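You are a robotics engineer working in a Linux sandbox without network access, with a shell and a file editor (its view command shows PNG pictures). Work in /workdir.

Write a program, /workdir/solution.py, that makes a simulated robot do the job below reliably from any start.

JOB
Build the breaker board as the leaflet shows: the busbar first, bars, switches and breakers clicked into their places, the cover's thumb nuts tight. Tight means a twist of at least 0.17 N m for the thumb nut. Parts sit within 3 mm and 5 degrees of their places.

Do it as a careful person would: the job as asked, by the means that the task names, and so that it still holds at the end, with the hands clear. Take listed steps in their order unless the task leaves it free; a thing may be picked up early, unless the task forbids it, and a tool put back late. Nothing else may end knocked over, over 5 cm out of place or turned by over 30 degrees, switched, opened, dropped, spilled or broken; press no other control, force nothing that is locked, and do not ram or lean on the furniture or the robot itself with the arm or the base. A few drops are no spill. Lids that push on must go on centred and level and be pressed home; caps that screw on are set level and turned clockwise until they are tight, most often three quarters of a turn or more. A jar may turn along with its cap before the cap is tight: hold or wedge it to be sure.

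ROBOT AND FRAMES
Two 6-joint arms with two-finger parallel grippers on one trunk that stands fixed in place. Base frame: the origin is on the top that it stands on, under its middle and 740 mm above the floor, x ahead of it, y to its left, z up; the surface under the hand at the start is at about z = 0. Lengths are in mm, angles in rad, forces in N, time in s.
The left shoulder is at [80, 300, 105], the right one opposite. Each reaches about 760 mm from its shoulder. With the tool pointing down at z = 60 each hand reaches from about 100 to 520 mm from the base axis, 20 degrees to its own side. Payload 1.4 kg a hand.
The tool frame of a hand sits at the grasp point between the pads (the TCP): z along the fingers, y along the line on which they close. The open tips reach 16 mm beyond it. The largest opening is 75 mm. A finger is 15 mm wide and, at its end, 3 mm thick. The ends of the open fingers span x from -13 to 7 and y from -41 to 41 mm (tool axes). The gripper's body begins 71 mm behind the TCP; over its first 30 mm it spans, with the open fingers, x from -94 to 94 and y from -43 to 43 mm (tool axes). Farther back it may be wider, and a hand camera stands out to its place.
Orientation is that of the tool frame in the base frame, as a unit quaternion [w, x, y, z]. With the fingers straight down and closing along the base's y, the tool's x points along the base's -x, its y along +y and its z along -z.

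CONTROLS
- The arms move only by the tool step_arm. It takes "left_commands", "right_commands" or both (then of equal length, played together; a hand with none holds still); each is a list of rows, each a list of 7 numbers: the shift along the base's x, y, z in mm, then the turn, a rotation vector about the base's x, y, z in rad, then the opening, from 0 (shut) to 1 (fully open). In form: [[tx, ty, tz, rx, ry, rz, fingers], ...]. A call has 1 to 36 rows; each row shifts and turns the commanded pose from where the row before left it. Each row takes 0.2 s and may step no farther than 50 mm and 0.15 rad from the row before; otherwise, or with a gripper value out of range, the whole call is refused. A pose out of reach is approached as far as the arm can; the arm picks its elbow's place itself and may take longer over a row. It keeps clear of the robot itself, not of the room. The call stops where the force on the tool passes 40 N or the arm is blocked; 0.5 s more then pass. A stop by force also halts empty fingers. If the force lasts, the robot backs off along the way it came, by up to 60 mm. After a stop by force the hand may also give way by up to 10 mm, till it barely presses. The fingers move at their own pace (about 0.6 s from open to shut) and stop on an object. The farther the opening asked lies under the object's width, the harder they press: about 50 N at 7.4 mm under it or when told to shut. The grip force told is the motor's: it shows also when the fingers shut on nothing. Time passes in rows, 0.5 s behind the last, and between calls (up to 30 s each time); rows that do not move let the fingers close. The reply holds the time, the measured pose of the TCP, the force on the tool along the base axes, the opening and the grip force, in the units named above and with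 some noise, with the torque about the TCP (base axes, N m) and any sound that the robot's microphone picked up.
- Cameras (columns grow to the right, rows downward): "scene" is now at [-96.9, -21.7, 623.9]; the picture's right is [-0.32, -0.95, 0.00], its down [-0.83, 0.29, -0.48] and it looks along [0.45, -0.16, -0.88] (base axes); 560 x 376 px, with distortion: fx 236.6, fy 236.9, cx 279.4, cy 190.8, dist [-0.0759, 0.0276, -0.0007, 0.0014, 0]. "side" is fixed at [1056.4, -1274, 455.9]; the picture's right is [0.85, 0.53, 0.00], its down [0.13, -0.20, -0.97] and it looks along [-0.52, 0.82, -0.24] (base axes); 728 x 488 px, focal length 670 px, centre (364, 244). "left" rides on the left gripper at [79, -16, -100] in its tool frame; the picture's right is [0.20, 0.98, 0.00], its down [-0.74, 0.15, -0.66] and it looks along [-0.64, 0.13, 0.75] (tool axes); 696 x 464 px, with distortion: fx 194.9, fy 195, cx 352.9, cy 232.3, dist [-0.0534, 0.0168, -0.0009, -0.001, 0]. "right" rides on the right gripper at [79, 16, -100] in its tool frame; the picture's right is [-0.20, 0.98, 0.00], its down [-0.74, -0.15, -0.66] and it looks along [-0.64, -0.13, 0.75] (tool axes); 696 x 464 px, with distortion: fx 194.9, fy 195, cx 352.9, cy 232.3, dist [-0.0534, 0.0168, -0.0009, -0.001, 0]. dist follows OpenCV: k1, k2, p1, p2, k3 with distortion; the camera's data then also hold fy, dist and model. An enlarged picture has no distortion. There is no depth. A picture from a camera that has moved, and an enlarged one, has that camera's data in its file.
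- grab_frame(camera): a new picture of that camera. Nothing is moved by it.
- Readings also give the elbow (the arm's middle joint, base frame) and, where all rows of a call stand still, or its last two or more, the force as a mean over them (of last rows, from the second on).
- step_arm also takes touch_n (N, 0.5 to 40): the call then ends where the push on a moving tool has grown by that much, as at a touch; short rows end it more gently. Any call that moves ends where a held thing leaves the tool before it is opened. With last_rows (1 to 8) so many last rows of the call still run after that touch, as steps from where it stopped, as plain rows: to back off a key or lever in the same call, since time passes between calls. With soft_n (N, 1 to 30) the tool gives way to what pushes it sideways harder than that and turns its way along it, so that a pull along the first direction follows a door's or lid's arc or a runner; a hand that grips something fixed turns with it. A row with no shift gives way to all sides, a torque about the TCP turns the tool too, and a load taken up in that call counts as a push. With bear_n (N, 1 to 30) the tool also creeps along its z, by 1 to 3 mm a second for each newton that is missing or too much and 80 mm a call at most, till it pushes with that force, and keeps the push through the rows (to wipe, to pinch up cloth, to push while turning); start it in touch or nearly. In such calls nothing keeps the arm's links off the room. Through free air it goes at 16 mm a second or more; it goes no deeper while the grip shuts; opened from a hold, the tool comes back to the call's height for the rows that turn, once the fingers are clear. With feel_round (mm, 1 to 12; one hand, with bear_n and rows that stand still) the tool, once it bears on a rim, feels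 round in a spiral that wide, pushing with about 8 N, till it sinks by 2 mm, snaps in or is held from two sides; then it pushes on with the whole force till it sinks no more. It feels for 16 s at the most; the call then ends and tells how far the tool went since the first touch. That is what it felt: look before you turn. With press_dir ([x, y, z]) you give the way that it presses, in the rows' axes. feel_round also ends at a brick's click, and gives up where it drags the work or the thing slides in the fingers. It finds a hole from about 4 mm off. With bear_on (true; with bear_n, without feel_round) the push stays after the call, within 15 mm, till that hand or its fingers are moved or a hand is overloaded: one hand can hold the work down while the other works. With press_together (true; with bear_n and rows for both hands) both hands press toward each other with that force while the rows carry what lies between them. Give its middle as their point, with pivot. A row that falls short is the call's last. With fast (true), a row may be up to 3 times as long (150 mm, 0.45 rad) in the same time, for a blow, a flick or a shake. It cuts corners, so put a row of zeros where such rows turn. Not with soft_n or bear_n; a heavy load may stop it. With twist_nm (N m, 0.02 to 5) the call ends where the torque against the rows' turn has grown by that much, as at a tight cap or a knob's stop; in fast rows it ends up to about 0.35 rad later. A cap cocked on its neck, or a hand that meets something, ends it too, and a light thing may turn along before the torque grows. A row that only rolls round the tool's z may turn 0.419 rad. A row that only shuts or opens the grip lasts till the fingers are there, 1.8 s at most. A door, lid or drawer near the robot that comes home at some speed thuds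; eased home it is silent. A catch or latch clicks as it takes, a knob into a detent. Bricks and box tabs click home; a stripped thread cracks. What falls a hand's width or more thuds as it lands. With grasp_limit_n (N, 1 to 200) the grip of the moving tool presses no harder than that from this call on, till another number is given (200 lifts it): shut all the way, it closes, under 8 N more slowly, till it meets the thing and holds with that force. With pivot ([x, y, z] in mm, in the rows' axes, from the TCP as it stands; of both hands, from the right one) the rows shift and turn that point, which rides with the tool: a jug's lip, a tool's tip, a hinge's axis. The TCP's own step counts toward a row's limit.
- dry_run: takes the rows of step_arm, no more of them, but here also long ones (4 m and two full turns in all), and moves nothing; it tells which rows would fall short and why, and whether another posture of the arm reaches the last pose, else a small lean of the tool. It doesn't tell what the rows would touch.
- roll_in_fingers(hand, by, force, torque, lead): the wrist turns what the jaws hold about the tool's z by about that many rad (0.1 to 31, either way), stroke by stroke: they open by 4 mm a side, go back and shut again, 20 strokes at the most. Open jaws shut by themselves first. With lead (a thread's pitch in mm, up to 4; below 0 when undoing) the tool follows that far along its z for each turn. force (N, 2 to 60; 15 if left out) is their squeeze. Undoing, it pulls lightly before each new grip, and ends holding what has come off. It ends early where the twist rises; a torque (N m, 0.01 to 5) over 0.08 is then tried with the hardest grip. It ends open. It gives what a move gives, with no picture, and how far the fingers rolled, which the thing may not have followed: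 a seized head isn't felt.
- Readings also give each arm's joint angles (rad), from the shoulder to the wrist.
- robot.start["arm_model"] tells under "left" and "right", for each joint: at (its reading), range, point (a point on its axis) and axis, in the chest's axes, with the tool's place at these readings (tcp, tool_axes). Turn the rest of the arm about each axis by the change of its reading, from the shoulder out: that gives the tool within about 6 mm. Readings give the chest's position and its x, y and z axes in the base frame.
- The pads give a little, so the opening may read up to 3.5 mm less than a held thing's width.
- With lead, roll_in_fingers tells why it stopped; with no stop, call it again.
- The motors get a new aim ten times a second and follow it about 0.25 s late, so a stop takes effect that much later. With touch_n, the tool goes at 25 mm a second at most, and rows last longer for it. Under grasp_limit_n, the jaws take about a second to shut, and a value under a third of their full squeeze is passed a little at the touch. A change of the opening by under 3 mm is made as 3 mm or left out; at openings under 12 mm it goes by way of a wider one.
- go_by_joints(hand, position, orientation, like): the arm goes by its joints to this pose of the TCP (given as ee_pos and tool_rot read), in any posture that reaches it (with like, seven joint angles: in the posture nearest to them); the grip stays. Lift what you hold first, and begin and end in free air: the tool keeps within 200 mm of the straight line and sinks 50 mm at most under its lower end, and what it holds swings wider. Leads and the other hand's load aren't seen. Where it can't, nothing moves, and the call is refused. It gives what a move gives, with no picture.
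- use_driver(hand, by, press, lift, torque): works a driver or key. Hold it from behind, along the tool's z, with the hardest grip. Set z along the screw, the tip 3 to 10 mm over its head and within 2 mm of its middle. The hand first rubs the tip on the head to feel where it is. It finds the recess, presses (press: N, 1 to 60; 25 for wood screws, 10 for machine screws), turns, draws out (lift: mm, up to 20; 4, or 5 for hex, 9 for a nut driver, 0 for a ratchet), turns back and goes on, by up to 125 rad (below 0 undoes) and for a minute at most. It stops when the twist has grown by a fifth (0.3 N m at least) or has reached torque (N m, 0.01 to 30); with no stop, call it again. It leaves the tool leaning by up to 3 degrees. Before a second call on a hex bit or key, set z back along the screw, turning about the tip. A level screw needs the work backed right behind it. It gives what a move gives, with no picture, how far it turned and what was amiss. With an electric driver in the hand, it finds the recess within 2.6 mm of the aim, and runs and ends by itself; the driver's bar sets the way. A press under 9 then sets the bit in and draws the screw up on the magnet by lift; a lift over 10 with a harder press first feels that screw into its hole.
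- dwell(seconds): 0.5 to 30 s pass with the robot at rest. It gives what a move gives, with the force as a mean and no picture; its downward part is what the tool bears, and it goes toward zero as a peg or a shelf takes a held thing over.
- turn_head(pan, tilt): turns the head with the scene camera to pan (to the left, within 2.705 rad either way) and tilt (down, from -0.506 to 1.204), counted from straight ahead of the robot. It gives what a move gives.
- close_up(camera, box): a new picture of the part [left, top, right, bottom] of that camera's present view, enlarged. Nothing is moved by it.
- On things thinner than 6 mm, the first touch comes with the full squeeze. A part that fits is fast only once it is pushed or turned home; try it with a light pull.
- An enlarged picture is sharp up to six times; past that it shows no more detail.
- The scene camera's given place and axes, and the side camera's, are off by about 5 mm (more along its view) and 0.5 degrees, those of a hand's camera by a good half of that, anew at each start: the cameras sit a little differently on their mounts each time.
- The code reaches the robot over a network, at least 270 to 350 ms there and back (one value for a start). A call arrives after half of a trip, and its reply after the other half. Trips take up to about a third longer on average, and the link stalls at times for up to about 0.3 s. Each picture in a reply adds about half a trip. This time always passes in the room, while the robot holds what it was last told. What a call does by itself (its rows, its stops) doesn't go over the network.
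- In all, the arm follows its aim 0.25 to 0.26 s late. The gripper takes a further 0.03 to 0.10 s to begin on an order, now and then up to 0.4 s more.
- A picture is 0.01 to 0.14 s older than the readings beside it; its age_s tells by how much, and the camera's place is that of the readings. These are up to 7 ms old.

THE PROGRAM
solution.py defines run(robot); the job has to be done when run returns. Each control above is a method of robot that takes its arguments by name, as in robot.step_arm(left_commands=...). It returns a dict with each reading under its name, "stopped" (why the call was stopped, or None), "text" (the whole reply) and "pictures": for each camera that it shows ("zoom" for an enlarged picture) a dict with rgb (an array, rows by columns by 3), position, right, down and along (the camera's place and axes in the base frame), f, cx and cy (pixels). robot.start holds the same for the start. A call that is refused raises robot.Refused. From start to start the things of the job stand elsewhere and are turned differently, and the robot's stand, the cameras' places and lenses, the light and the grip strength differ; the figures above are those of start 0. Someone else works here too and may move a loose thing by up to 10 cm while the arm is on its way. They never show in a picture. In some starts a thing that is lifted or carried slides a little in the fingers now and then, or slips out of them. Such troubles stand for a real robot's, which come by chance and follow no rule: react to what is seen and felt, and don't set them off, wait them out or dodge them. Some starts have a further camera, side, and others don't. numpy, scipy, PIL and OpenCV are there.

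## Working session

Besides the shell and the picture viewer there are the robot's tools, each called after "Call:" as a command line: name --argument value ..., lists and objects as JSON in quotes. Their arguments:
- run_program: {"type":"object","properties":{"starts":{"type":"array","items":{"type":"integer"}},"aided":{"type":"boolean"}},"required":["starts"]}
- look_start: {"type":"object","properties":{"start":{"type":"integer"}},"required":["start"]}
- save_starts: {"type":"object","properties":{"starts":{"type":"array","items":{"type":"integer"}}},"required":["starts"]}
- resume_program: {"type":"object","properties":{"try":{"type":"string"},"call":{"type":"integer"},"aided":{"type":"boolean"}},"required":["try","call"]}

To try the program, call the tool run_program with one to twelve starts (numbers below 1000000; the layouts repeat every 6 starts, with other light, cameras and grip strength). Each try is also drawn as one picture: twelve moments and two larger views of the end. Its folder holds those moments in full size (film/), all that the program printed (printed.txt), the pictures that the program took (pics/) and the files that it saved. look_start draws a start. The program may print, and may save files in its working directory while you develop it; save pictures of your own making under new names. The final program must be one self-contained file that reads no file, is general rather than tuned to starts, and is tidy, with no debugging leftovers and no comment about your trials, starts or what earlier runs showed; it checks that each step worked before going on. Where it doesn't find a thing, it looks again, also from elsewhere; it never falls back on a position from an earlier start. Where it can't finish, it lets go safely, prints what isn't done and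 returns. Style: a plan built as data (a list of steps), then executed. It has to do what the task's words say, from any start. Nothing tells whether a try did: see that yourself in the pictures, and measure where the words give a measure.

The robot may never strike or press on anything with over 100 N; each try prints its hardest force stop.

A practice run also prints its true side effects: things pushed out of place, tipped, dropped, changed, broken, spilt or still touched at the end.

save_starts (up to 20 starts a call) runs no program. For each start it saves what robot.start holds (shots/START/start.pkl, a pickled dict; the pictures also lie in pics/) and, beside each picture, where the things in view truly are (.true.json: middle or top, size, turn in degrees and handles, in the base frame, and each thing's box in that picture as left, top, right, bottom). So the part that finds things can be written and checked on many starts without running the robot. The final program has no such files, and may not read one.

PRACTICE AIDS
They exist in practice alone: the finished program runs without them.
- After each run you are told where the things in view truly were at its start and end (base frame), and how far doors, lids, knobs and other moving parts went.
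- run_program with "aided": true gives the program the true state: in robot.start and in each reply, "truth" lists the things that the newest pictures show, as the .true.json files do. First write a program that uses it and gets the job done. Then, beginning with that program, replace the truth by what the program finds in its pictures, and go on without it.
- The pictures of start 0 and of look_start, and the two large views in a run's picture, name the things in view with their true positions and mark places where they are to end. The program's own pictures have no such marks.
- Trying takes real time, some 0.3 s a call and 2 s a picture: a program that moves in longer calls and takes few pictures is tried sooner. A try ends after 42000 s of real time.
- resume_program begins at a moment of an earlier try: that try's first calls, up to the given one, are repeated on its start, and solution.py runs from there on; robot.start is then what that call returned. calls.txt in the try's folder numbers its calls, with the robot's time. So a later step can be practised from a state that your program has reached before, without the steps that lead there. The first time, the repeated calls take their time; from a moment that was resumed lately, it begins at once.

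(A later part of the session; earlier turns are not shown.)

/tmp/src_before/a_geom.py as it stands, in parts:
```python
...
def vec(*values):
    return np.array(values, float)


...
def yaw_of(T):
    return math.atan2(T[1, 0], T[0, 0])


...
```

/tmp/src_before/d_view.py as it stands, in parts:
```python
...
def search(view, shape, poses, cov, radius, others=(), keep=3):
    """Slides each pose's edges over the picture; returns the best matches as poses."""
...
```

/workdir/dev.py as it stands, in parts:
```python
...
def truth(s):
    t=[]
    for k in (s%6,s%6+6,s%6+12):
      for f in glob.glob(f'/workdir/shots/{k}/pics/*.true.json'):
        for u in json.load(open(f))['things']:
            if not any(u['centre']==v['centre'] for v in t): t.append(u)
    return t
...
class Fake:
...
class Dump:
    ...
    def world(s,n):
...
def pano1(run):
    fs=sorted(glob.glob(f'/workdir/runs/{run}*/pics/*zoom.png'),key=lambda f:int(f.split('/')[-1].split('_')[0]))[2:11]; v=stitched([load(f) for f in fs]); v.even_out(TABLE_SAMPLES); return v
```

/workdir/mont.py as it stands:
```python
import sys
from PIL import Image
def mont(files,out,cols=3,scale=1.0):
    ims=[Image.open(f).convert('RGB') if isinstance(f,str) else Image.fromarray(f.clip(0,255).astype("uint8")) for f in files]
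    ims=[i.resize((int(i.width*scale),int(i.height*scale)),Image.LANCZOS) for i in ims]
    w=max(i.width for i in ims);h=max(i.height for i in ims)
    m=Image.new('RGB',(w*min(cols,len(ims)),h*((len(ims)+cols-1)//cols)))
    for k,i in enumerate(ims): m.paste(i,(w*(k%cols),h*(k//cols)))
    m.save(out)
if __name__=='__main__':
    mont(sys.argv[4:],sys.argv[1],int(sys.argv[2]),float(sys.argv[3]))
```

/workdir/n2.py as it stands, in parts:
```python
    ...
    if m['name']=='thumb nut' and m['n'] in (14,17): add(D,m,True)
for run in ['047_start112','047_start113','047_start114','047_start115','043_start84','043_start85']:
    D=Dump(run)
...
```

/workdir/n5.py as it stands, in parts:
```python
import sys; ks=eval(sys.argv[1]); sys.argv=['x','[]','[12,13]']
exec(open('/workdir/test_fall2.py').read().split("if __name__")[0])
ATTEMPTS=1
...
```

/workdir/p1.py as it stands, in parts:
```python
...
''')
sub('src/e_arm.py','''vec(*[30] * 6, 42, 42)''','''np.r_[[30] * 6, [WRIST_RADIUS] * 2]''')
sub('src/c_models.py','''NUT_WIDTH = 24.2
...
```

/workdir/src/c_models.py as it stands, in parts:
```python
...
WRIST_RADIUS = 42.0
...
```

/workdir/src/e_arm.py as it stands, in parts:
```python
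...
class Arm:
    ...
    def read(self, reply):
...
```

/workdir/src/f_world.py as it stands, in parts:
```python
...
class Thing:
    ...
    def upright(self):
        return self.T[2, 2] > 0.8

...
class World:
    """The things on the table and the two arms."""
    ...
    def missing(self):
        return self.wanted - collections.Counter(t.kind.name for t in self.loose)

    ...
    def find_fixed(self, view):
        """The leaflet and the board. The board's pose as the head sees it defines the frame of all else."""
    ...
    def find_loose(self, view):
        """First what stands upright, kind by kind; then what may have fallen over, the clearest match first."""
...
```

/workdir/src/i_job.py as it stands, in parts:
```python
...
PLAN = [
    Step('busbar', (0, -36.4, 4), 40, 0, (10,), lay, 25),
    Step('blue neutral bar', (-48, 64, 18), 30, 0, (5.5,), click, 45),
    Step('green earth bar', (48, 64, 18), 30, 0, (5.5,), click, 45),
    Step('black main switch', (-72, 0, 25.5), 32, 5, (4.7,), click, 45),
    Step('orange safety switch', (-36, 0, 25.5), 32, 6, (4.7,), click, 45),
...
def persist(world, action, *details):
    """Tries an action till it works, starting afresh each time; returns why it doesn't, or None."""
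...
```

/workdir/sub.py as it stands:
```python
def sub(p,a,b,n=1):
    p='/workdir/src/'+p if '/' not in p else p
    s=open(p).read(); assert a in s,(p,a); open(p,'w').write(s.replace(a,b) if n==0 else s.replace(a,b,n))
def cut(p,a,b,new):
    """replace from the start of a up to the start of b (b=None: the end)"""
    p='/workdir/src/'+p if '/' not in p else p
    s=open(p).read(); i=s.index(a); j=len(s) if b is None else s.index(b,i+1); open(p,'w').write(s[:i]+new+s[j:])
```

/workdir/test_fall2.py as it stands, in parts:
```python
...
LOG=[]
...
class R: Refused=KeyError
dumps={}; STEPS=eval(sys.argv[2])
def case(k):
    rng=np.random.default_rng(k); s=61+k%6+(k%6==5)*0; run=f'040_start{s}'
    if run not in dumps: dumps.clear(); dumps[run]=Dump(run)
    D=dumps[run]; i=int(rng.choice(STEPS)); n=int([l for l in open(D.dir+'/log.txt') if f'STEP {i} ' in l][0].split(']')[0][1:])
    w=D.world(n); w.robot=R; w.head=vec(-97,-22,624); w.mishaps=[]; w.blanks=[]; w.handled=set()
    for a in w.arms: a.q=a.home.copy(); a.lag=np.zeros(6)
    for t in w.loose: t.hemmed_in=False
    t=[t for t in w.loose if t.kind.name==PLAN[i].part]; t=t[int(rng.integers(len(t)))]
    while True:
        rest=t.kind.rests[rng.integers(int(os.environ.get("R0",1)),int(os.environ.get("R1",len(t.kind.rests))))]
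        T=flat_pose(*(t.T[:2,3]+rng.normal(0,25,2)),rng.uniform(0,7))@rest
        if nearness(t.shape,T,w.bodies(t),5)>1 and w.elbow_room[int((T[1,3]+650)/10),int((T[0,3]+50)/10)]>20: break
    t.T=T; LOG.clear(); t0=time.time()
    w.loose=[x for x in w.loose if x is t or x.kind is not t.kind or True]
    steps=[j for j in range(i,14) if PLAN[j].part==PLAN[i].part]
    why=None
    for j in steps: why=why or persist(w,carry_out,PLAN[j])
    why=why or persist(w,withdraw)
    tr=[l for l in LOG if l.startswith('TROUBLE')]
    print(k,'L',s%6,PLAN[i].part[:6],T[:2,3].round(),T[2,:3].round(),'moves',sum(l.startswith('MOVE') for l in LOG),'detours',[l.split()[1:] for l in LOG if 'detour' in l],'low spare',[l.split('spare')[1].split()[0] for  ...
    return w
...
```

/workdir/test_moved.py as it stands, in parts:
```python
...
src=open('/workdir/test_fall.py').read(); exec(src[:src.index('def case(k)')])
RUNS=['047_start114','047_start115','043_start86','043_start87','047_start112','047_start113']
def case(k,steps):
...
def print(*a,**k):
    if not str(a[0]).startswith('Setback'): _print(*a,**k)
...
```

```bash
cd /workdir && cat > test_find3.py <<'E'
"""first survey on the panoramas of final-build tries: test_find3.py run "range" """
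exec(open('/workdir/dev.py').read())
import sys,time
for s in eval(sys.argv[2]):
    run=f'{sys.argv[1]}_start{s}'
    try: v=pano1(run)
    except Exception as e: print(s,'no pics',e); continue
    w=World(Fake(s%6),[p.part for p in PLAN]); w.arms[0].q=w.arms[0].home.copy(); t0=time.time(); sc=[]
    def log(*a):
        if a[0]=='find' and a[1]==0 and a[2]: sc.append((a[2][0][0][:5],a[2][0][1]))
    w.find_fixed(v); w.find_loose(v); tr=truth(s%6); bad=[]
    for t in w.fixed+w.loose:
        if t.kind.name=='board': continue
        u=min((u for u in tr if t.kind.name in u['name']),key=lambda u:np.linalg.norm(np.array(u['centre'][:2])-t.T[:2,3]))
        e=np.linalg.norm(np.array(u['centre'][:2])-t.T[:2,3]); da=(np.degrees(yaw_of(t.T))-u['yaw']+180/t.kind.folds)%(360/t.kind.folds)-180/t.kind.folds
        if e>25 or (abs(da)>6 and t.kind.folds<3) or not t.upright(): bad.append((t.kind.name,round(e),round(da)))
    print(s,len(w.fixed),dict(w.missing()),bad,' '.join(f'{x:.2f}'[1:] for n,x in sc),f'{time.time()-t0:.0f}s',flush=True)
E
(timeout 560 python3 test_find3.py 055 "range(300,312)" > o1.txt 2>&1 & timeout 560 python3 test_find3.py 049 "range(200,212)" > o2.txt 2>&1; wait); cat o1.txt o2.txt
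```

```text
300 2 {} [] .79 .79 .77 .73 .71 .66 .73 .69 .71 .41 .34 .25 .90 .89 29s
301 2 {} [] .63 .71 .64 .56 .59 .54 .64 .63 .63 .31 .16 .29 .76 .74 33s
302 2 {} [] .80 .78 .75 .70 .74 .58 .72 .69 .76 .43 .15 .36 .89 .83 29s
303 2 {} [] .80 .69 .72 .63 .65 .54 .74 .65 .73 .50 .34 .32 .89 .88 32s
304 2 {} [] .75 .70 .76 .66 .65 .63 .71 .69 .71 .52 .31 .44 .86 .77 33s
305 2 {} [] .79 .80 .76 .67 .76 .67 .75 .71 .73 .37 .28 .39 .90 .88 29s
306 2 {} [] .78 .80 .76 .73 .74 .67 .75 .69 .73 .37 .35 .25 .91 .90 30s
307 2 {} [] .72 .76 .75 .62 .67 .63 .72 .72 .68 .39 .13 .23 .90 .89 30s
308 2 {} [] .82 .77 .77 .71 .73 .60 .72 .70 .77 .42 .15 .39 .90 .85 28s
309 2 {} [] .76 .74 .75 .68 .71 .62 .75 .66 .74 .52 .36 .35 .89 .85 30s
310 2 {} [] .75 .70 .74 .66 .62 .59 .70 .67 .68 .55 .32 .44 .88 .77 32s
311 2 {} [] .73 .75 .73 .62 .70 .64 .71 .67 .71 .38 .21 .33 .88 .88 31s
200 2 {} [] .79 .77 .75 .69 .73 .55 .71 .64 .70 .51 .15 .38 .85 .85 27s
201 2 {} [] .80 .75 .74 .67 .69 .61 .75 .72 .75 .56 .38 .33 .90 .88 31s
202 2 {} [] .70 .67 .78 .68 .66 .65 .70 .68 .69 .48 .30 .46 .86 .74 34s
203 2 {} [] .75 .74 .73 .62 .69 .61 .69 .68 .71 .41 .20 .35 .89 .87 30s
204 2 {} [] .75 .74 .70 .69 .71 .64 .72 .66 .66 .42 .33 .23 .88 .87 30s
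205 2 {} [] .76 .73 .73 .60 .67 .62 .71 .69 .64 .39 .15 .26 .84 .83 27s
206 2 {} [] .78 .76 .72 .65 .66 .58 .67 .60 .69 .43 .12 .36 .81 .80 28s
207 2 {} [] .76 .67 .64 .62 .61 .60 .71 .68 .68 .53 .35 .25 .86 .85 32s
208 2 {} [] .77 .71 .70 .63 .59 .55 .71 .68 .63 .55 .33 .51 .76 .68 36s
209 2 {} [] .78 .76 .76 .64 .72 .63 .71 .71 .72 .43 .25 .39 .87 .87 31s
210 2 {} [] .76 .78 .75 .71 .72 .65 .73 .68 .70 .39 .34 .27 .89 .83 31s
211 2 {} [] .75 .74 .73 .61 .68 .65 .72 .71 .67 .37 .12 .19 .89 .88 31s
```

```bash
cd /workdir && cat > test_all.py <<'E'
"""kinematic rehearsal of the whole job per layout, with and without the wall"""
src=open('/workdir/test_fall2.py').read(); exec(src[:src.index('def case(k)')].replace("STEPS=eval(sys.argv[2])",""))
RUNS=['047_start114','047_start115','043_start86','043_start87','047_start112','047_start113']
for k in eval(sys.argv[1]):
  D=Dump(RUNS[k]); n=int([l for l in open(D.dir+'/log.txt') if 'STEP 0 ' in l][0].split(']')[0][1:])
  for wall in (1,0):
    w=D.world(n); w.robot=R; w.head=vec(-97,-22,624); w.mishaps=[]; w.blanks=[]; w.handled=set()
    if not wall: w.walls=[]
    for a in w.arms: a.q=a.home.copy(); a.lag=np.zeros(6)
    for t in w.loose: t.hemmed_in=False
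    LOG.clear(); t0=time.time(); why=None
    for st in PLAN: why=why or persist(w,carry_out,st)
    why=why or persist(w,withdraw)
    tr=[l for l in LOG if l.startswith('TROUBLE')]; mv=[l for l in LOG if l.startswith('MOVE')]
    print('L',k,'wall',wall,why,'moves',len(mv),'costs',[float(l.split('cost')[1].split()[0]) for l in mv],'detours',sum('detour' in l for l in LOG),'low',[l.split('spare')[1].split()[0] for l in LOG if 'spare' in l and float(l.split('spare')[1].split()[0])<-2],tr,f'{time.time()-t0:.0f}s',flush=True)
E
(timeout 560 python3 test_all.py "[0,1,2]" > o1.txt 2>&1 & timeout 560 python3 test_all.py "[3,4,5]" > o2.txt 2>&1; wait); cat o1.txt o2.txt
```

```text
L 0 wall 1 None moves 21 costs [0.0, 3.1, 8.5, 0.0, 3.3, 0.0, 0.0, 0.2, 3.6, 2.4, 1.5, 2.5, 1.5, 4.1, 1.8, 2.2, 2.8, 10.0, 3.9, 0.0, 6.0] detours 0 low [] [] 20s
L 0 wall 0 None moves 21 costs [0.0, 3.1, 8.5, 0.0, 3.3, 0.0, 0.0, 0.2, 3.6, 2.4, 1.5, 2.5, 1.5, 4.1, 1.8, 2.2, 2.8, 10.0, 3.9, 0.0, 6.0] detours 0 low [] [] 17s
L 1 wall 1 None moves 17 costs [0.0, 0.0, 1.5, 1.9, 0.0, 3.4, 0.0, 0.0, 3.8, 0.0, 0.0, 0.0, 3.7, 0.3, 3.0, 4.9, 6.2] detours 0 low [] [] 12s
L 1 wall 0 None moves 17 costs [0.0, 0.0, 1.5, 1.9, 0.0, 3.4, 0.0, 0.0, 3.8, 0.0, 0.0, 0.0, 3.7, 0.3, 3.0, 4.9, 6.2] detours 0 low [] [] 12s
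L 2 wall 1 None moves 20 costs [0.0, 0.0, 1.5, 0.0, 0.0, 4.3, 0.0, 2.9, 0.0, 4.3, 0.8, 0.0, 3.9, 1.5, 2.3, 1.5, 9.8, 2.4, 0.5, 3.0] detours 0 low [] [] 17s
L 2 wall 0 None moves 20 costs [0.0, 0.0, 1.5, 0.0, 0.0, 4.3, 0.0, 2.9, 0.0, 4.3, 0.8, 0.0, 3.9, 1.5, 2.3, 1.5, 9.8, 2.4, 0.5, 3.0] detours 0 low [] [] 15s
L 3 wall 1 None moves 21 costs [0.0, 0.0, 3.0, 4.7, 2.3, 0.2, 2.5, 1.5, 2.9, 1.5, 3.3, 1.5, 2.0, 3.6, 2.8, 2.5, 2.8, 20.4, 5.0, 0.0, 6.5] detours 0 low [] [] 19s
L 3 wall 0 None moves 21 costs [0.0, 0.0, 3.0, 4.7, 2.3, 0.2, 2.5, 1.5, 2.9, 1.5, 3.3, 1.5, 2.0, 3.6, 2.8, 2.5, 2.8, 20.4, 5.0, 0.0, 6.5] detours 0 low [] [] 17s
L 4 wall 1 None moves 22 costs [0.0, 1.4, 10.6, 0.0, 5.7, 0.0, 0.0, 3.5, 0.7, 2.2, 1.5, 3.8, 1.9, 1.5, 2.5, 2.5, 3.5, 2.8, 10.4, 4.0, 4.7, 8.1] detours 0 low [] [] 20s
L 4 wall 0 None moves 22 costs [0.0, 1.4, 10.6, 0.0, 5.7, 0.0, 0.0, 3.5, 0.7, 2.2, 1.5, 3.8, 1.9, 1.5, 2.5, 2.5, 3.5, 2.8, 10.4, 4.0, 4.7, 8.1] detours 0 low [] [] 19s
L 5 wall 1 None moves 21 costs [0.0, 2.4, 14.8, 0.0, 6.0, 0.3, 1.5, 3.7, 1.5, 1.6, 4.2, 2.2, 3.3, 3.1, 2.8, 3.2, 2.8, 10.8, 5.4, 0.0, 5.5] detours 0 low [] [] 18s
L 5 wall 0 None moves 21 costs [0.0, 2.4, 14.8, 0.0, 6.0, 0.3, 1.5, 3.7, 1.5, 1.6, 4.2, 2.2, 3.3, 3.1, 2.8, 3.2, 2.8, 10.8, 5.4, 0.0, 5.5] detours 0 low [] [] 18s
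```

```bash
cd /workdir; cp -r src src_bak11; python3 - <<'E'
import glob,re,collections
C=collections.defaultdict(list)
for f in sorted(glob.glob('/workdir/runs/0[4-6]*/log.txt')):
    if int(f.split('/')[-2][:3])<42: continue
    cur=None
    for l in open(f):
        m=re.search(r'MOVE (.*?) \[.*direct',l)
        if m: cur=m[1].split()[-1]; n=0
        elif 'MOVE' in l: cur=None
        elif cur and 'dipped' in l: n+=1
        elif cur and 'seated' in l: C[cur].append(n); cur=None
        elif cur and 'does not go in' in l: C[cur].append(99); cur=None
for k,v in C.items(): print(k,sorted(collections.Counter(v).items()))
E
```

```text
busbar [(1, 26)]
bar [(1, 50), (2, 1)]
switch [(1, 33)]
breaker [(1, 76), (2, 13)]
cover [(2, 3), (3, 10), (5, 1)]
nut [(1, 25), (2, 1), (3, 3), (9, 1)]
```

```bash
cd /workdir && ./mk final && awk 'length>120{print FILENAME": "FNR}' solution.py; grep -cE "DBG|log\(|checkpoint" solution.py; wc -l solution.py; python3 -m pyflakes solution.py 2>&1 | head; python3 -c "import solution; print(len(solution.PLAN))"; cp solution.py solution_v3.py; sed -n 1,30p solution.py
```

```text
solution.py: 1098
4
2290 solution.py
python3.13: No module named pyflakes
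14
"""Builds the breaker board: busbar, bars, switches and breakers, the cover and its thumb nuts.

The head's camera finds the parts by fitting models of their edges to its picture. The hands' cameras then measure
each part, the board and the arms' own errors from close by. The job is the list PLAN at the end of this file; each
step takes a part, brings it to its place, fastens it and checks it, and is begun afresh if anything goes wrong.
"""

import collections
import functools
import itertools
import math
import re

import cv2
import numpy as np
from scipy.spatial import ConvexHull
from scipy.spatial.transform import Rotation


# ---------------------------------------------------------------- geometry

def vec(*values):
    return np.array(values, float)


def unit(v):
    return v / np.linalg.norm(v)


def rot(rotvec):
```

```bash
cd /workdir && grep -nE "DBG|log\(|checkpoint" solution.py | cut -c1-140; sed -n 1098p solution.py
```

```text
712:    logs = np.log(colours + 25.0)
721:    return tint_gap(a, b) + 0.15 * np.log((a.mean(-1) + 25) / (b.mean(-1) + 25)) ** 2
726:    lighter = np.log((colours.mean(-1) + 25) / (np.mean(colour) + 25))
883:    this, other, found = (np.log(colours[seen] + 25) for colours in (this[1], other[1], found))
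        return np.vstack([np.linspace(points[2], points[3], 7), motor]) + self.errors[6:9], np.r_[[30] * 6, [WRIST_RADIUS] * 2]
```

```bash
cd /workdir && cat > p7.py <<'E'
from sub import sub
sub('src/e_arm.py','''        return np.vstack([np.linspace(points[2], points[3], 7), motor]) + self.errors[6:9], np.r_[[30] * 6, [WRIST_RADIUS] * 2]
''','''        middles = np.vstack([np.linspace(points[2], points[3], 7), motor]) + self.errors[6:9]
        return middles, vec(*[30] * 6, WRIST_RADIUS, WRIST_RADIUS)
''')
E
PYTHONPATH=. python3 p7.py && ./mk final && awk 'length>120{print FILENAME": "FNR}' solution.py; python3 -c "import solution; print(len(solution.PLAN))"; cp solution.py solution_v3.py; rm -rf src_bak11; cp -r src src_bak11; df -h /workdir | tail -1
```

```text
14
/dev/vda        252G   21G   61G  26% /
```

Call:
run_program --starts '[312,313,314,315,316,317,318,319,320,321,322,323]'

```text
start 312: the program ran to its end; ended at 2089 s after 1167 calls; force stops 0; side effects: none; picture: runs/062_start312/film.png
truly, at the start (base frame, mm): comb busbar middle [437.0, -408.0, 10.0], turned -21.0 degrees; breaker board cover middle [661.0, -305.0, 41.0], turned -43.0 degrees; blue neutral bar middle [491.0, -336.0, 10.0], turned -57.0 degrees; green earth bar middle [594.0, -419.0, 10.0], turned -34.0 degrees; black main switch middle [326.0, 147.0, 37.0], turned -11.0 degrees; orange safety switch middle [213.0, -238.0, 37.0], turned -66.0 degrees; red breaker middle [219.0, -54.0, 37.0], turned -54.0 degrees; yellow breaker middle [360.0, 1.0, 37.0], turned -58.0 degrees; yellow breaker middle [123.0, 44.0, 37.0], turned -71.0 degrees; blue breaker middle [126.0, -107.0, 37.0], turned -72.0 degrees; blue breaker middle [220.0, 194.0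, 37.0], turned -43.0 degrees; green breaker middle [335.0, 50.0, 37.0], turned -49.0 degrees; thumb nut middle [300.0, -280.0, 9.0], turned -62.0 degrees; thumb nut middle [367.0, -284.0, 9.0], turned -48.0 degrees; torch middle [297.0, 410.0, 22.0], turned -25.0 degrees; leaflet middle [639.0, 34.0, 133.0], turned -44.0 degrees
truly, at the end (base frame, mm): comb busbar middle [385.0, -182.0, 14.0], turned -45.0 degrees; breaker board cover middle [411.0, -155.0, 55.0], turned -45.0 degrees; blue neutral bar middle [421.0, -76.0, 28.0], turned -45.0 degrees; green earth bar middle [489.0, -144.0, 28.0], turned -45.0 degrees; black main switch middle [359.0, -105.0, 62.0], turned -45.0 degrees; orange safety switch middle [385.0, -130.0, 62.0], turned -45.0 degrees; red breaker middle [404.0, -149.0, 62.0], turned -45.0 degrees; yellow breaker middle [416.0, -162.0, 62.0], turned -45.0 degrees; yellow breaker middle [429.0, -175.0, 62.0], turned -45.0 degrees; blue breaker middle [442.0, -187.0, 62.0], turned -45.0 degrees; blue breaker middle [455.0, -200.0, 62.0], turned -45.0 degrees; green breaker middle [467.0, -213.0, 62.0], turned -45.0 degrees; thumb nut middle [294.0, -127.0, 86.0], turned -32.0 degrees; thumb nut middle [526.0, -184.0, 86.0], turned -170.0 degrees; torch middle [297.0, 410.0, 22.0], turned -25.0 degrees; leaflet middle [639.0, 34.0, 133.0], turned -44.0 degrees
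A nut is tight at 0.36 N m.
A nut is tight at 0.37 N m.
The board is built.

start 313: the program ran to its end; ended at 1632 s after 903 calls; force stops 0; side effects: none; picture: runs/062_start313/film.png
truly, at the start (base frame, mm): comb busbar middle [339.0, -476.0, 10.0], turned -59.0 degrees; breaker board cover middle [636.0, -340.0, 41.0], turned -42.0 degrees; blue neutral bar middle [468.0, -399.0, 10.0], turned -45.0 degrees; green earth bar middle [534.0, -513.0, 10.0], turned -39.0 degrees; black main switch middle [251.0, 72.0, 37.0], turned -30.0 degrees; orange safety switch middle [128.0, -158.0, 37.0], turned -37.0 degrees; red breaker middle [36.0, -86.0, 37.0], turned -53.0 degrees; yellow breaker middle [200.0, -57.0, 37.0], turned -27.0 degrees; yellow breaker middle [59.0, 113.0, 37.0], turned -73.0 degrees; blue breaker middle [240.0, -100.0, 37.0], turned -28.0 degrees; blue breaker middle [111.0, -2.0, 37.0], turned -29.0 degrees; green breaker middle [184.0, 124.0, 37.0], turned -67.0 degrees; thumb nut middle [266.0, -270.0, 9.0], turned -37.0 degrees; thumb nut middle [320.0, -323.0, 9.0], turned -39.0 degrees; torch middle [262.0, 375.0, 22.0], turned -25.0 degrees; leaflet middle [648.0, -26.0, 133.0], turned -46.0 degrees
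truly, at the end (base frame, mm): comb busbar middle [348.0, -217.0, 14.0], turned -45.0 degrees; breaker board cover middle [375.0, -190.0, 55.0], turned -45.0 degrees; blue neutral bar middle [386.0, -112.0, 28.0], turned -45.0 degrees; green earth bar middle [454.0, -180.0, 28.0], turned -45.0 degrees; black main switch middle [324.0, -140.0, 62.0], turned -45.0 degrees; orange safety switch middle [349.0, -165.0, 62.0], turned -45.0 degrees; red breaker middle [368.0, -185.0, 62.0], turned -45.0 degrees; yellow breaker middle [381.0, -197.0, 62.0], turned -45.0 degrees; yellow breaker middle [394.0, -210.0, 62.0], turned -45.0 degrees; blue breaker middle [407.0, -223.0, 62.0], turned -45.0 degrees; blue breaker middle [419.0, -235.0, 62.0], turned -45.0 degrees; green breaker middle [432.0, -248.0, 62.0], turned -45.0 degrees; thumb nut middle [259.0, -163.0, 86.0], turned 26.0 degrees; thumb nut middle [491.0, -219.0, 86.0], turned -134.0 degrees; torch middle [262.0, 375.0, 22.0], turned -25.0 degrees; leaflet middle [648.0, -26.0, 133.0], turned -46.0 degrees
A nut is tight at 0.33 N m.
A nut is tight at 0.34 N m.
The board is built.

start 314: the program ran to its end; ended at 1961 s after 1106 calls; force stops 0; side effects: none; picture: runs/062_start314/film.png
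truly, at the start (base frame, mm): comb busbar middle [376.0, -443.0, 10.0], turned -40.0 degrees; breaker board cover middle [665.0, -325.0, 41.0], turned -51.0 degrees; blue neutral bar middle [430.0, -337.0, 10.0], turned -37.0 degrees; green earth bar middle [556.0, -447.0, 10.0], turned -52.0 degrees; black main switch middle [261.0, 43.0, 37.0], turned -41.0 degrees; orange safety switch middle [213.0, -216.0, 37.0], turned -62.0 degrees; red breaker middle [110.0, 21.0, 37.0], turned -65.0 degrees; yellow breaker middle [375.0, 37.0, 37.0], turned -46.0 degrees; yellow breaker middle [58.0, 90.0, 37.0], turned -66.0 degrees; blue breaker middle [153.0, -20.0, 37.0], turned -31.0 degrees; blue breaker middle [278.0, 195.0, 37.0], turned -63.0 degrees; green breaker middle [354.0, 105.0, 37.0], turned -45.0 degrees; thumb nut middle [288.0, -248.0, 9.0], turned -64.0 degrees; thumb nut middle [353.0, -311.0, 9.0], turned -60.0 degrees; torch middle [297.0, 410.0, 22.0], turned -25.0 degrees; leaflet middle [638.0, 48.0, 133.0], turned -46.0 degrees
truly, at the end (base frame, mm): comb busbar middle [384.0, -181.0, 14.0], turned -45.0 degrees; breaker board cover middle [411.0, -155.0, 55.0], turned -45.0 degrees; blue neutral bar middle [421.0, -76.0, 28.0], turned -45.0 degrees; green earth bar middle [489.0, -144.0, 28.0], turned -45.0 degrees; black main switch middle [359.0, -105.0, 62.0], turned -45.0 degrees; orange safety switch middle [385.0, -130.0, 62.0], turned -45.0 degrees; red breaker middle [404.0, -149.0, 62.0], turned -45.0 degrees; yellow breaker middle [416.0, -162.0, 62.0], turned -45.0 degrees; yellow breaker middle [429.0, -175.0, 62.0], turned -45.0 degrees; blue breaker middle [442.0, -187.0, 62.0], turned -45.0 degrees; blue breaker middle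 [455.0, -200.0, 62.0], turned -45.0 degrees; green breaker middle [467.0, -213.0, 62.0], turned -45.0 degrees; thumb nut middle [526.0, -184.0, 86.0], turned -125.0 degrees; thumb nut middle [294.0, -127.0, 86.0], turned -91.0 degrees; torch middle [297.0, 410.0, 22.0], turned -25.0 degrees; leaflet middle [638.0, 48.0, 133.0], turned -46.0 degrees
A nut is tight at 0.33 N m.
A nut is tight at 0.34 N m.
The board is built.

start 315: the program ran to its end; ended at 2012 s after 1148 calls; force stops 0; side effects: none; picture: runs/062_start315/film.png
truly, at the start (base frame, mm): comb busbar middle [418.0, -408.0, 10.0], turned -59.0 degrees; breaker board cover middle [700.0, -302.0, 41.0], turned -52.0 degrees; blue neutral bar middle [506.0, -327.0, 10.0], turned -72.0 degrees; green earth bar middle [575.0, -491.0, 10.0], turned -14.0 degrees; black main switch middle [353.0, 155.0, 37.0], turned -73.0 degrees; orange safety switch middle [176.0, -94.0, 37.0], turned -67.0 degrees; red breaker middle [133.0, 23.0, 37.0], turned -64.0 degrees; yellow breaker middle [402.0, 74.0, 37.0], turned -40.0 degrees; yellow breaker middle [84.0, -78.0, 37.0], turned -41.0 degrees; blue breaker middle [240.0, 24.0, 37.0], turned -28.0 degrees; blue breaker middle [120.0, 130.0, 37.0], turned -67.0 degrees; green breaker middle [202.0, 101.0, 37.0], turned -59.0 degrees; thumb nut middle [259.0, -195.0, 9.0], turned -23.0 degrees; thumb nut middle [280.0, -247.0, 9.0], turned -27.0 degrees; torch middle [297.0, 410.0, 22.0], turned -25.0 degrees; leaflet middle [656.0, 61.0, 133.0], turned -46.0 degrees
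truly, at the end (base frame, mm): comb busbar middle [384.0, -181.0, 14.0], turned -45.0 degrees; breaker board cover middle [410.0, -155.0, 55.0], turned -45.0 degrees; blue neutral bar middle [421.0, -76.0, 28.0], turned -45.0 degrees; green earth bar middle [489.0, -144.0, 28.0], turned -45.0 degrees; black main switch middle [359.0, -105.0, 62.0], turned -45.0 degrees; orange safety switch middle [385.0, -130.0, 62.0], turned -45.0 degrees; red breaker middle [404.0, -149.0, 62.0], turned -45.0 degrees; yellow breaker middle [429.0, -175.0, 62.0], turned -45.0 degrees; yellow breaker middle [416.0, -162.0, 62.0], turned -45.0 degrees; blue breaker middle [442.0, -187.0, 62.0], turned -45.0 degrees; blue breaker middle [455.0, -200.0, 62.0], turned -45.0 degrees; green breaker middle [467.0, -213.0, 62.0], turned -45.0 degrees; thumb nut middle [526.0, -184.0, 86.0], turned -136.0 degrees; thumb nut middle [294.0, -127.0, 86.0], turned -49.0 degrees; torch middle [297.0, 410.0, 22.0], turned -25.0 degrees; leaflet middle [656.0, 61.0, 133.0], turned -46.0 degrees
A nut is tight at 0.34 N m.
A nut is tight at 0.33 N m.
The board is built.

start 316: the program ran to its end; ended at 1982 s after 1146 calls; force stops 0; side effects: none; picture: runs/062_start316/film.png
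truly, at the start (base frame, mm): comb busbar middle [410.0, -455.0, 10.0], turned -76.0 degrees; breaker board cover middle [675.0, -326.0, 41.0], turned -45.0 degrees; blue neutral bar middle [496.0, -322.0, 10.0], turned -52.0 degrees; green earth bar middle [567.0, -396.0, 10.0], turned -73.0 degrees; black main switch middle [302.0, 95.0, 37.0], turned -63.0 degrees; orange safety switch middle [176.0, -131.0, 37.0], turned -34.0 degrees; red breaker middle [117.0, 18.0, 37.0], turned -65.0 degrees; yellow breaker middle [347.0, 23.0, 37.0], turned -73.0 degrees; yellow breaker middle [67.0, 110.0, 37.0], turned -11.0 degrees; blue breaker middle [97.0, -111.0, 37.0], turned -46.0 degrees; blue breaker middle [166.0, -4.0, 37.0], turned -43.0 degrees; green breaker middle [213.0, 140.0, 37.0], turned -41.0 degrees; thumb nut middle [275.0, -78.0, 9.0], turned -57.0 degrees; thumb nut middle [297.0, -233.0, 9.0], turned -47.0 degrees; torch middle [297.0, 410.0, 22.0], turned -25.0 degrees; leaflet middle [700.0, -44.0, 133.0], turned -47.0 degrees
truly, at the end (base frame, mm): comb busbar middle [384.0, -181.0, 14.0], turned -45.0 degrees; breaker board cover middle [411.0, -155.0, 55.0], turned -45.0 degrees; blue neutral bar middle [421.0, -76.0, 28.0], turned -45.0 degrees; green earth bar middle [489.0, -144.0, 28.0], turned -45.0 degrees; black main switch middle [359.0, -105.0, 62.0], turned -45.0 degrees; orange safety switch middle [385.0, -130.0, 62.0], turned -45.0 degrees; red breaker middle [404.0, -149.0, 62.0], turned -45.0 degrees; yellow breaker middle [416.0, -162.0, 62.0], turned -45.0 degrees; yellow breaker middle [429.0, -175.0, 62.0], turned -45.0 degrees; blue breaker middle [455.0, -200.0, 62.0], turned -45.0 degrees; blue breaker middle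 [442.0, -187.0, 62.0], turned -45.0 degrees; green breaker middle [467.0, -213.0, 62.0], turned -45.0 degrees; thumb nut middle [526.0, -184.0, 86.0], turned -80.0 degrees; thumb nut middle [294.0, -127.0, 86.0], turned -3.0 degrees; torch middle [297.0, 410.0, 22.0], turned -25.0 degrees
Setback: the hand does not reach there.
A nut is tight at 0.34 N m.
A nut is tight at 0.33 N m.
The board is built.

start 317: the program ran to its end; ended at 2019 s after 1097 calls; force stops 0; side effects: none; picture: runs/062_start317/film.png
truly, at the start (base frame, mm): comb busbar middle [472.0, -414.0, 10.0], turned -22.0 degrees; breaker board cover middle [673.0, -363.0, 41.0], turned -47.0 degrees; blue neutral bar middle [502.0, -354.0, 10.0], turned -45.0 degrees; green earth bar middle [596.0, -449.0, 10.0], turned -49.0 degrees; black main switch middle [388.0, 103.0, 37.0], turned -14.0 degrees; orange safety switch middle [193.0, -221.0, 37.0], turned -75.0 degrees; red breaker middle [133.0, 12.0, 37.0], turned -58.0 degrees; yellow breaker middle [257.0, -43.0, 37.0], turned -45.0 degrees; yellow breaker middle [49.0, 95.0, 37.0], turned -30.0 degrees; blue breaker middle [189.0, -6.0, 37.0], turned -47.0 degrees; blue breaker middle [135.0, 103.0, 37.0], turned -60.0 degrees; green breaker middle [243.0, 146.0, 37.0], turned -74.0 degrees; thumb nut middle [302.0, -237.0, 9.0], turned -45.0 degrees; thumb nut middle [323.0, -296.0, 9.0], turned -54.0 degrees; torch middle [297.0, 410.0, 22.0], turned -25.0 degrees; leaflet middle [739.0, -100.0, 133.0], turned -49.0 degrees
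truly, at the end (base frame, mm): comb busbar middle [384.0, -181.0, 14.0], turned -45.0 degrees; breaker board cover middle [410.0, -155.0, 55.0], turned -45.0 degrees; blue neutral bar middle [421.0, -76.0, 28.0], turned -45.0 degrees; green earth bar middle [489.0, -144.0, 28.0], turned -45.0 degrees; black main switch middle [359.0, -105.0, 62.0], turned -46.0 degrees; orange safety switch middle [385.0, -130.0, 62.0], turned -45.0 degrees; red breaker middle [404.0, -149.0, 62.0], turned -45.0 degrees; yellow breaker middle [416.0, -162.0, 62.0], turned -45.0 degrees; yellow breaker middle [429.0, -175.0, 62.0], turned -45.0 degrees; blue breaker middle [442.0, -187.0, 62.0], turned -45.0 degrees; blue breaker middle [455.0, -200.0, 62.0], turned -45.0 degrees; green breaker middle [467.0, -213.0, 62.0], turned -45.0 degrees; thumb nut middle [526.0, -184.0, 86.0], turned -105.0 degrees; thumb nut middle [294.0, -127.0, 86.0], turned -32.0 degrees; torch middle [297.0, 410.0, 22.0], turned -25.0 degrees
A nut is tight at 0.33 N m.
A nut is tight at 0.34 N m.
The board is built.

start 318: the program ran to its end; ended at 1927 s after 1079 calls; force stops 0; side effects: none; picture: runs/062_start318/film.png
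truly, at the start (base frame, mm): comb busbar middle [437.0, -408.0, 10.0], turned -21.0 degrees; breaker board cover middle [661.0, -305.0, 41.0], turned -43.0 degrees; blue neutral bar middle [491.0, -336.0, 10.0], turned -57.0 degrees; green earth bar middle [594.0, -419.0, 10.0], turned -34.0 degrees; black main switch middle [326.0, 147.0, 37.0], turned -11.0 degrees; orange safety switch middle [213.0, -238.0, 37.0], turned -66.0 degrees; red breaker middle [219.0, -54.0, 37.0], turned -54.0 degrees; yellow breaker middle [360.0, 1.0, 37.0], turned -58.0 degrees; yellow breaker middle [123.0, 44.0, 37.0], turned -71.0 degrees; blue breaker middle [126.0, -107.0, 37.0], turned -72.0 degrees; blue breaker middle [220.0, 194.0, 37.0], turned -43.0 degrees; green breaker middle [335.0, 50.0, 37.0], turned -49.0 degrees; thumb nut middle [300.0, -280.0, 9.0], turned -62.0 degrees; thumb nut middle [367.0, -284.0, 9.0], turned -48.0 degrees; torch middle [297.0, 410.0, 22.0], turned -25.0 degrees; leaflet middle [639.0, 34.0, 133.0], turned -44.0 degrees
truly, at the end (base frame, mm): comb busbar middle [384.0, -182.0, 14.0], turned -45.0 degrees; breaker board cover middle [410.0, -154.0, 55.0], turned -45.0 degrees; blue neutral bar middle [421.0, -76.0, 28.0], turned -45.0 degrees; green earth bar middle [489.0, -144.0, 28.0], turned -45.0 degrees; black main switch middle [359.0, -105.0, 62.0], turned -45.0 degrees; orange safety switch middle [385.0, -130.0, 62.0], turned -45.0 degrees; red breaker middle [404.0, -149.0, 62.0], turned -45.0 degrees; yellow breaker middle [416.0, -162.0, 62.0], turned -45.0 degrees; yellow breaker middle [429.0, -175.0, 62.0], turned -45.0 degrees; blue breaker middle [442.0, -187.0, 62.0], turned -45.0 degrees; blue breaker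 middle [455.0, -200.0, 62.0], turned -45.0 degrees; green breaker middle [467.0, -213.0, 62.0], turned -45.0 degrees; thumb nut middle [294.0, -127.0, 86.0], turned -44.0 degrees; thumb nut middle [526.0, -184.0, 86.0], turned -163.0 degrees; torch middle [297.0, 410.0, 22.0], turned -25.0 degrees; leaflet middle [639.0, 34.0, 133.0], turned -44.0 degrees
A nut is tight at 0.37 N m.
A nut is tight at 0.35 N m.
The board is built.

start 319: the program ran to its end; ended at 1748 s after 993 calls; force stops 0; side effects: none; picture: runs/062_start319/film.png
truly, at the start (base frame, mm): comb busbar middle [339.0, -476.0, 10.0], turned -59.0 degrees; breaker board cover middle [636.0, -340.0, 41.0], turned -42.0 degrees; blue neutral bar middle [468.0, -399.0, 10.0], turned -45.0 degrees; green earth bar middle [534.0, -513.0, 10.0], turned -39.0 degrees; black main switch middle [251.0, 72.0, 37.0], turned -30.0 degrees; orange safety switch middle [128.0, -158.0, 37.0], turned -37.0 degrees; red breaker middle [36.0, -86.0, 37.0], turned -53.0 degrees; yellow breaker middle [200.0, -57.0, 37.0], turned -27.0 degrees; yellow breaker middle [59.0, 113.0, 37.0], turned -73.0 degrees; blue breaker middle [240.0, -100.0, 37.0], turned -28.0 degrees; blue breaker middle [111.0, -2.0, 37.0], turned -29.0 degrees; green breaker middle [184.0, 124.0, 37.0], turned -67.0 degrees; thumb nut middle [266.0, -270.0, 9.0], turned -37.0 degrees; thumb nut middle [320.0, -323.0, 9.0], turned -39.0 degrees; torch middle [262.0, 375.0, 22.0], turned -25.0 degrees; leaflet middle [648.0, -26.0, 133.0], turned -46.0 degrees
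truly, at the end (base frame, mm): comb busbar middle [348.0, -217.0, 14.0], turned -45.0 degrees; breaker board cover middle [375.0, -190.0, 55.0], turned -45.0 degrees; blue neutral bar middle [386.0, -112.0, 28.0], turned -44.0 degrees; green earth bar middle [454.0, -180.0, 28.0], turned -45.0 degrees; black main switch middle [324.0, -140.0, 62.0], turned -45.0 degrees; orange safety switch middle [349.0, -165.0, 62.0], turned -45.0 degrees; red breaker middle [368.0, -185.0, 62.0], turned -45.0 degrees; yellow breaker middle [381.0, -197.0, 62.0], turned -45.0 degrees; yellow breaker middle [394.0, -210.0, 62.0], turned -45.0 degrees; blue breaker middle [419.0, -235.0, 62.0], turned -45.0 degrees; blue breaker middle [407.0, -223.0, 62.0], turned -45.0 degrees; green breaker middle [432.0, -248.0, 62.0], turned -45.0 degrees; thumb nut middle [491.0, -219.0, 86.0], turned -162.0 degrees; thumb nut middle [259.0, -163.0, 86.0], turned -130.0 degrees; torch middle [262.0, 375.0, 22.0], turned -25.0 degrees; leaflet middle [648.0, -26.0, 133.0], turned -46.0 degrees
Setback: the blue neutral bar is not where it was.
A nut is tight at 0.33 N m.
A nut is tight at 0.34 N m.
The board is built.

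start 320: the program ran to its end; ended at 1856 s after 1038 calls; force stops 0; side effects: none; picture: runs/062_start320/film.png
truly, at the start (base frame, mm): comb busbar middle [376.0, -443.0, 10.0], turned -40.0 degrees; breaker board cover middle [665.0, -325.0, 41.0], turned -51.0 degrees; blue neutral bar middle [430.0, -337.0, 10.0], turned -37.0 degrees; green earth bar middle [556.0, -447.0, 10.0], turned -52.0 degrees; black main switch middle [261.0, 43.0, 37.0], turned -41.0 degrees; orange safety switch middle [213.0, -216.0, 37.0], turned -62.0 degrees; red breaker middle [110.0, 21.0, 37.0], turned -65.0 degrees; yellow breaker middle [375.0, 37.0, 37.0], turned -46.0 degrees; yellow breaker middle [58.0, 90.0, 37.0], turned -66.0 degrees; blue breaker middle [153.0, -20.0, 37.0], turned -31.0 degrees; blue breaker middle [278.0, 195.0, 37.0], turned -63.0 degrees; green breaker middle [354.0, 105.0, 37.0], turned -45.0 degrees; thumb nut middle [288.0, -248.0, 9.0], turned -64.0 degrees; thumb nut middle [353.0, -311.0, 9.0], turned -60.0 degrees; torch middle [297.0, 410.0, 22.0], turned -25.0 degrees; leaflet middle [638.0, 48.0, 133.0], turned -46.0 degrees
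truly, at the end (base frame, mm): comb busbar middle [384.0, -182.0, 14.0], turned -45.0 degrees; breaker board cover middle [410.0, -155.0, 55.0], turned -45.0 degrees; blue neutral bar middle [421.0, -76.0, 28.0], turned -45.0 degrees; green earth bar middle [489.0, -144.0, 28.0], turned -45.0 degrees; black main switch middle [359.0, -105.0, 62.0], turned -45.0 degrees; orange safety switch middle [385.0, -130.0, 62.0], turned -45.0 degrees; red breaker middle [404.0, -149.0, 62.0], turned -45.0 degrees; yellow breaker middle [416.0, -162.0, 62.0], turned -45.0 degrees; yellow breaker middle [429.0, -175.0, 62.0], turned -45.0 degrees; blue breaker middle [442.0, -187.0, 62.0], turned -45.0 degrees; blue breaker middle [455.0, -200.0, 62.0], turned -45.0 degrees; green breaker middle [467.0, -213.0, 62.0], turned -45.0 degrees; thumb nut middle [294.0, -127.0, 86.0], turned -64.0 degrees; thumb nut middle [526.0, -184.0, 86.0], turned -128.0 degrees; torch middle [297.0, 410.0, 22.0], turned -25.0 degrees; leaflet middle [638.0, 48.0, 133.0], turned -46.0 degrees
Setback: the cover is not where it was.
A nut is tight at 0.34 N m.
A nut is tight at 0.33 N m.
The board is built.

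start 321: the program ran to its end; ended at 2001 s after 1077 calls; force stops 0; side effects: none; picture: runs/062_start321/film.png
truly, at the start (base frame, mm): comb busbar middle [418.0, -408.0, 10.0], turned -59.0 degrees; breaker board cover middle [700.0, -302.0, 41.0], turned -52.0 degrees; blue neutral bar middle [506.0, -327.0, 10.0], turned -72.0 degrees; green earth bar middle [575.0, -491.0, 10.0], turned -14.0 degrees; black main switch middle [353.0, 155.0, 37.0], turned -73.0 degrees; orange safety switch middle [176.0, -94.0, 37.0], turned -67.0 degrees; red breaker middle [133.0, 23.0, 37.0], turned -64.0 degrees; yellow breaker middle [402.0, 74.0, 37.0], turned -40.0 degrees; yellow breaker middle [84.0, -78.0, 37.0], turned -41.0 degrees; blue breaker middle [240.0, 24.0, 37.0], turned -28.0 degrees; blue breaker middle [120.0, 130.0, 37.0], turned -67.0 degrees; green breaker middle [202.0, 101.0, 37.0], turned -59.0 degrees; thumb nut middle [259.0, -195.0, 9.0], turned -23.0 degrees; thumb nut middle [280.0, -247.0, 9.0], turned -27.0 degrees; torch middle [297.0, 410.0, 22.0], turned -25.0 degrees; leaflet middle [656.0, 61.0, 133.0], turned -46.0 degrees
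truly, at the end (base frame, mm): comb busbar middle [384.0, -181.0, 14.0], turned -45.0 degrees; breaker board cover middle [410.0, -154.0, 55.0], turned -45.0 degrees; blue neutral bar middle [421.0, -76.0, 28.0], turned -45.0 degrees; green earth bar middle [489.0, -144.0, 28.0], turned -45.0 degrees; black main switch middle [359.0, -105.0, 62.0], turned -45.0 degrees; orange safety switch middle [385.0, -130.0, 62.0], turned -45.0 degrees; red breaker middle [404.0, -149.0, 62.0], turned -45.0 degrees; yellow breaker middle [429.0, -175.0, 62.0], turned -45.0 degrees; yellow breaker middle [416.0, -162.0, 62.0], turned -45.0 degrees; blue breaker middle [442.0, -187.0, 62.0], turned -45.0 degrees; blue breaker middle [455.0, -200.0, 62.0], turned -45.0 degrees; green breaker middle [467.0, -213.0, 62.0], turned -45.0 degrees; thumb nut middle [526.0, -184.0, 86.0], turned -159.0 degrees; thumb nut middle [294.0, -127.0, 86.0], turned -35.0 degrees; torch middle [297.0, 410.0, 22.0], turned -25.0 degrees; leaflet middle [656.0, 61.0, 133.0], turned -46.0 degrees
A nut is tight at 0.35 N m.
A nut is tight at 0.35 N m.
The board is built.

start 322: the program ran to its end; ended at 1886 s after 1082 calls; force stops 0; side effects: none; picture: runs/062_start322/film.png
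truly, at the start (base frame, mm): comb busbar middle [410.0, -455.0, 10.0], turned -76.0 degrees; breaker board cover middle [675.0, -326.0, 41.0], turned -45.0 degrees; blue neutral bar middle [496.0, -322.0, 10.0], turned -52.0 degrees; green earth bar middle [567.0, -396.0, 10.0], turned -73.0 degrees; black main switch middle [302.0, 95.0, 37.0], turned -63.0 degrees; orange safety switch middle [176.0, -131.0, 37.0], turned -34.0 degrees; red breaker middle [117.0, 18.0, 37.0], turned -65.0 degrees; yellow breaker middle [347.0, 23.0, 37.0], turned -73.0 degrees; yellow breaker middle [67.0, 110.0, 37.0], turned -11.0 degrees; blue breaker middle [97.0, -111.0, 37.0], turned -46.0 degrees; blue breaker middle [166.0, -4.0, 37.0], turned -43.0 degrees; green breaker middle [213.0, 140.0, 37.0], turned -41.0 degrees; thumb nut middle [275.0, -78.0, 9.0], turned -57.0 degrees; thumb nut middle [297.0, -233.0, 9.0], turned -47.0 degrees; torch middle [297.0, 410.0, 22.0], turned -25.0 degrees; leaflet middle [700.0, -44.0, 133.0], turned -47.0 degrees
truly, at the end (base frame, mm): comb busbar middle [384.0, -182.0, 14.0], turned -45.0 degrees; breaker board cover middle [411.0, -155.0, 55.0], turned -45.0 degrees; blue neutral bar middle [421.0, -76.0, 28.0], turned -45.0 degrees; green earth bar middle [489.0, -144.0, 28.0], turned -45.0 degrees; black main switch middle [359.0, -105.0, 62.0], turned -45.0 degrees; orange safety switch middle [385.0, -130.0, 62.0], turned -45.0 degrees; red breaker middle [404.0, -149.0, 62.0], turned -45.0 degrees; yellow breaker middle [416.0, -162.0, 62.0], turned -45.0 degrees; yellow breaker middle [429.0, -175.0, 62.0], turned -45.0 degrees; blue breaker middle [455.0, -200.0, 62.0], turned -45.0 degrees; blue breaker middle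 [442.0, -187.0, 62.0], turned -45.0 degrees; green breaker middle [467.0, -213.0, 62.0], turned -45.0 degrees; thumb nut middle [526.0, -184.0, 86.0], turned -73.0 degrees; thumb nut middle [294.0, -127.0, 86.0], turned -2.0 degrees; torch middle [297.0, 410.0, 22.0], turned -25.0 degrees
A nut is tight at 0.33 N m.
A nut is tight at 0.33 N m.
The board is built.

start 323: the program ran to its end; ended at 2112 s after 1180 calls; force stops 0; side effects: none; picture: runs/062_start323/film.png
truly, at the start (base frame, mm): comb busbar middle [472.0, -414.0, 10.0], turned -22.0 degrees; breaker board cover middle [673.0, -363.0, 41.0], turned -47.0 degrees; blue neutral bar middle [502.0, -354.0, 10.0], turned -45.0 degrees; green earth bar middle [596.0, -449.0, 10.0], turned -49.0 degrees; black main switch middle [388.0, 103.0, 37.0], turned -14.0 degrees; orange safety switch middle [193.0, -221.0, 37.0], turned -75.0 degrees; red breaker middle [133.0, 12.0, 37.0], turned -58.0 degrees; yellow breaker middle [257.0, -43.0, 37.0], turned -45.0 degrees; yellow breaker middle [49.0, 95.0, 37.0], turned -30.0 degrees; blue breaker middle [189.0, -6.0, 37.0], turned -47.0 degrees; blue breaker middle [135.0, 103.0, 37.0], turned -60.0 degrees; green breaker middle [243.0, 146.0, 37.0], turned -74.0 degrees; thumb nut middle [302.0, -237.0, 9.0], turned -45.0 degrees; thumb nut middle [323.0, -296.0, 9.0], turned -54.0 degrees; torch middle [297.0, 410.0, 22.0], turned -25.0 degrees; leaflet middle [739.0, -100.0, 133.0], turned -49.0 degrees
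truly, at the end (base frame, mm): comb busbar middle [384.0, -182.0, 14.0], turned -45.0 degrees; breaker board cover middle [410.0, -155.0, 55.0], turned -45.0 degrees; blue neutral bar middle [421.0, -76.0, 28.0], turned -45.0 degrees; green earth bar middle [489.0, -144.0, 28.0], turned -45.0 degrees; black main switch middle [359.0, -105.0, 62.0], turned -45.0 degrees; orange safety switch middle [385.0, -130.0, 62.0], turned -45.0 degrees; red breaker middle [404.0, -149.0, 62.0], turned -45.0 degrees; yellow breaker middle [416.0, -162.0, 62.0], turned -45.0 degrees; yellow breaker middle [429.0, -175.0, 62.0], turned -45.0 degrees; blue breaker middle [442.0, -187.0, 62.0], turned -45.0 degrees; blue breaker middle [455.0, -200.0, 62.0], turned -45.0 degrees; green breaker middle [467.0, -213.0, 62.0], turned -45.0 degrees; thumb nut middle [526.0, -184.0, 86.0], turned -102.0 degrees; thumb nut middle [294.0, -127.0, 86.0], turned -41.0 degrees; torch middle [297.0, 410.0, 22.0], turned -25.0 degrees
A nut is tight at 0.34 N m.
A nut is tight at 0.34 N m.
The board is built.
```

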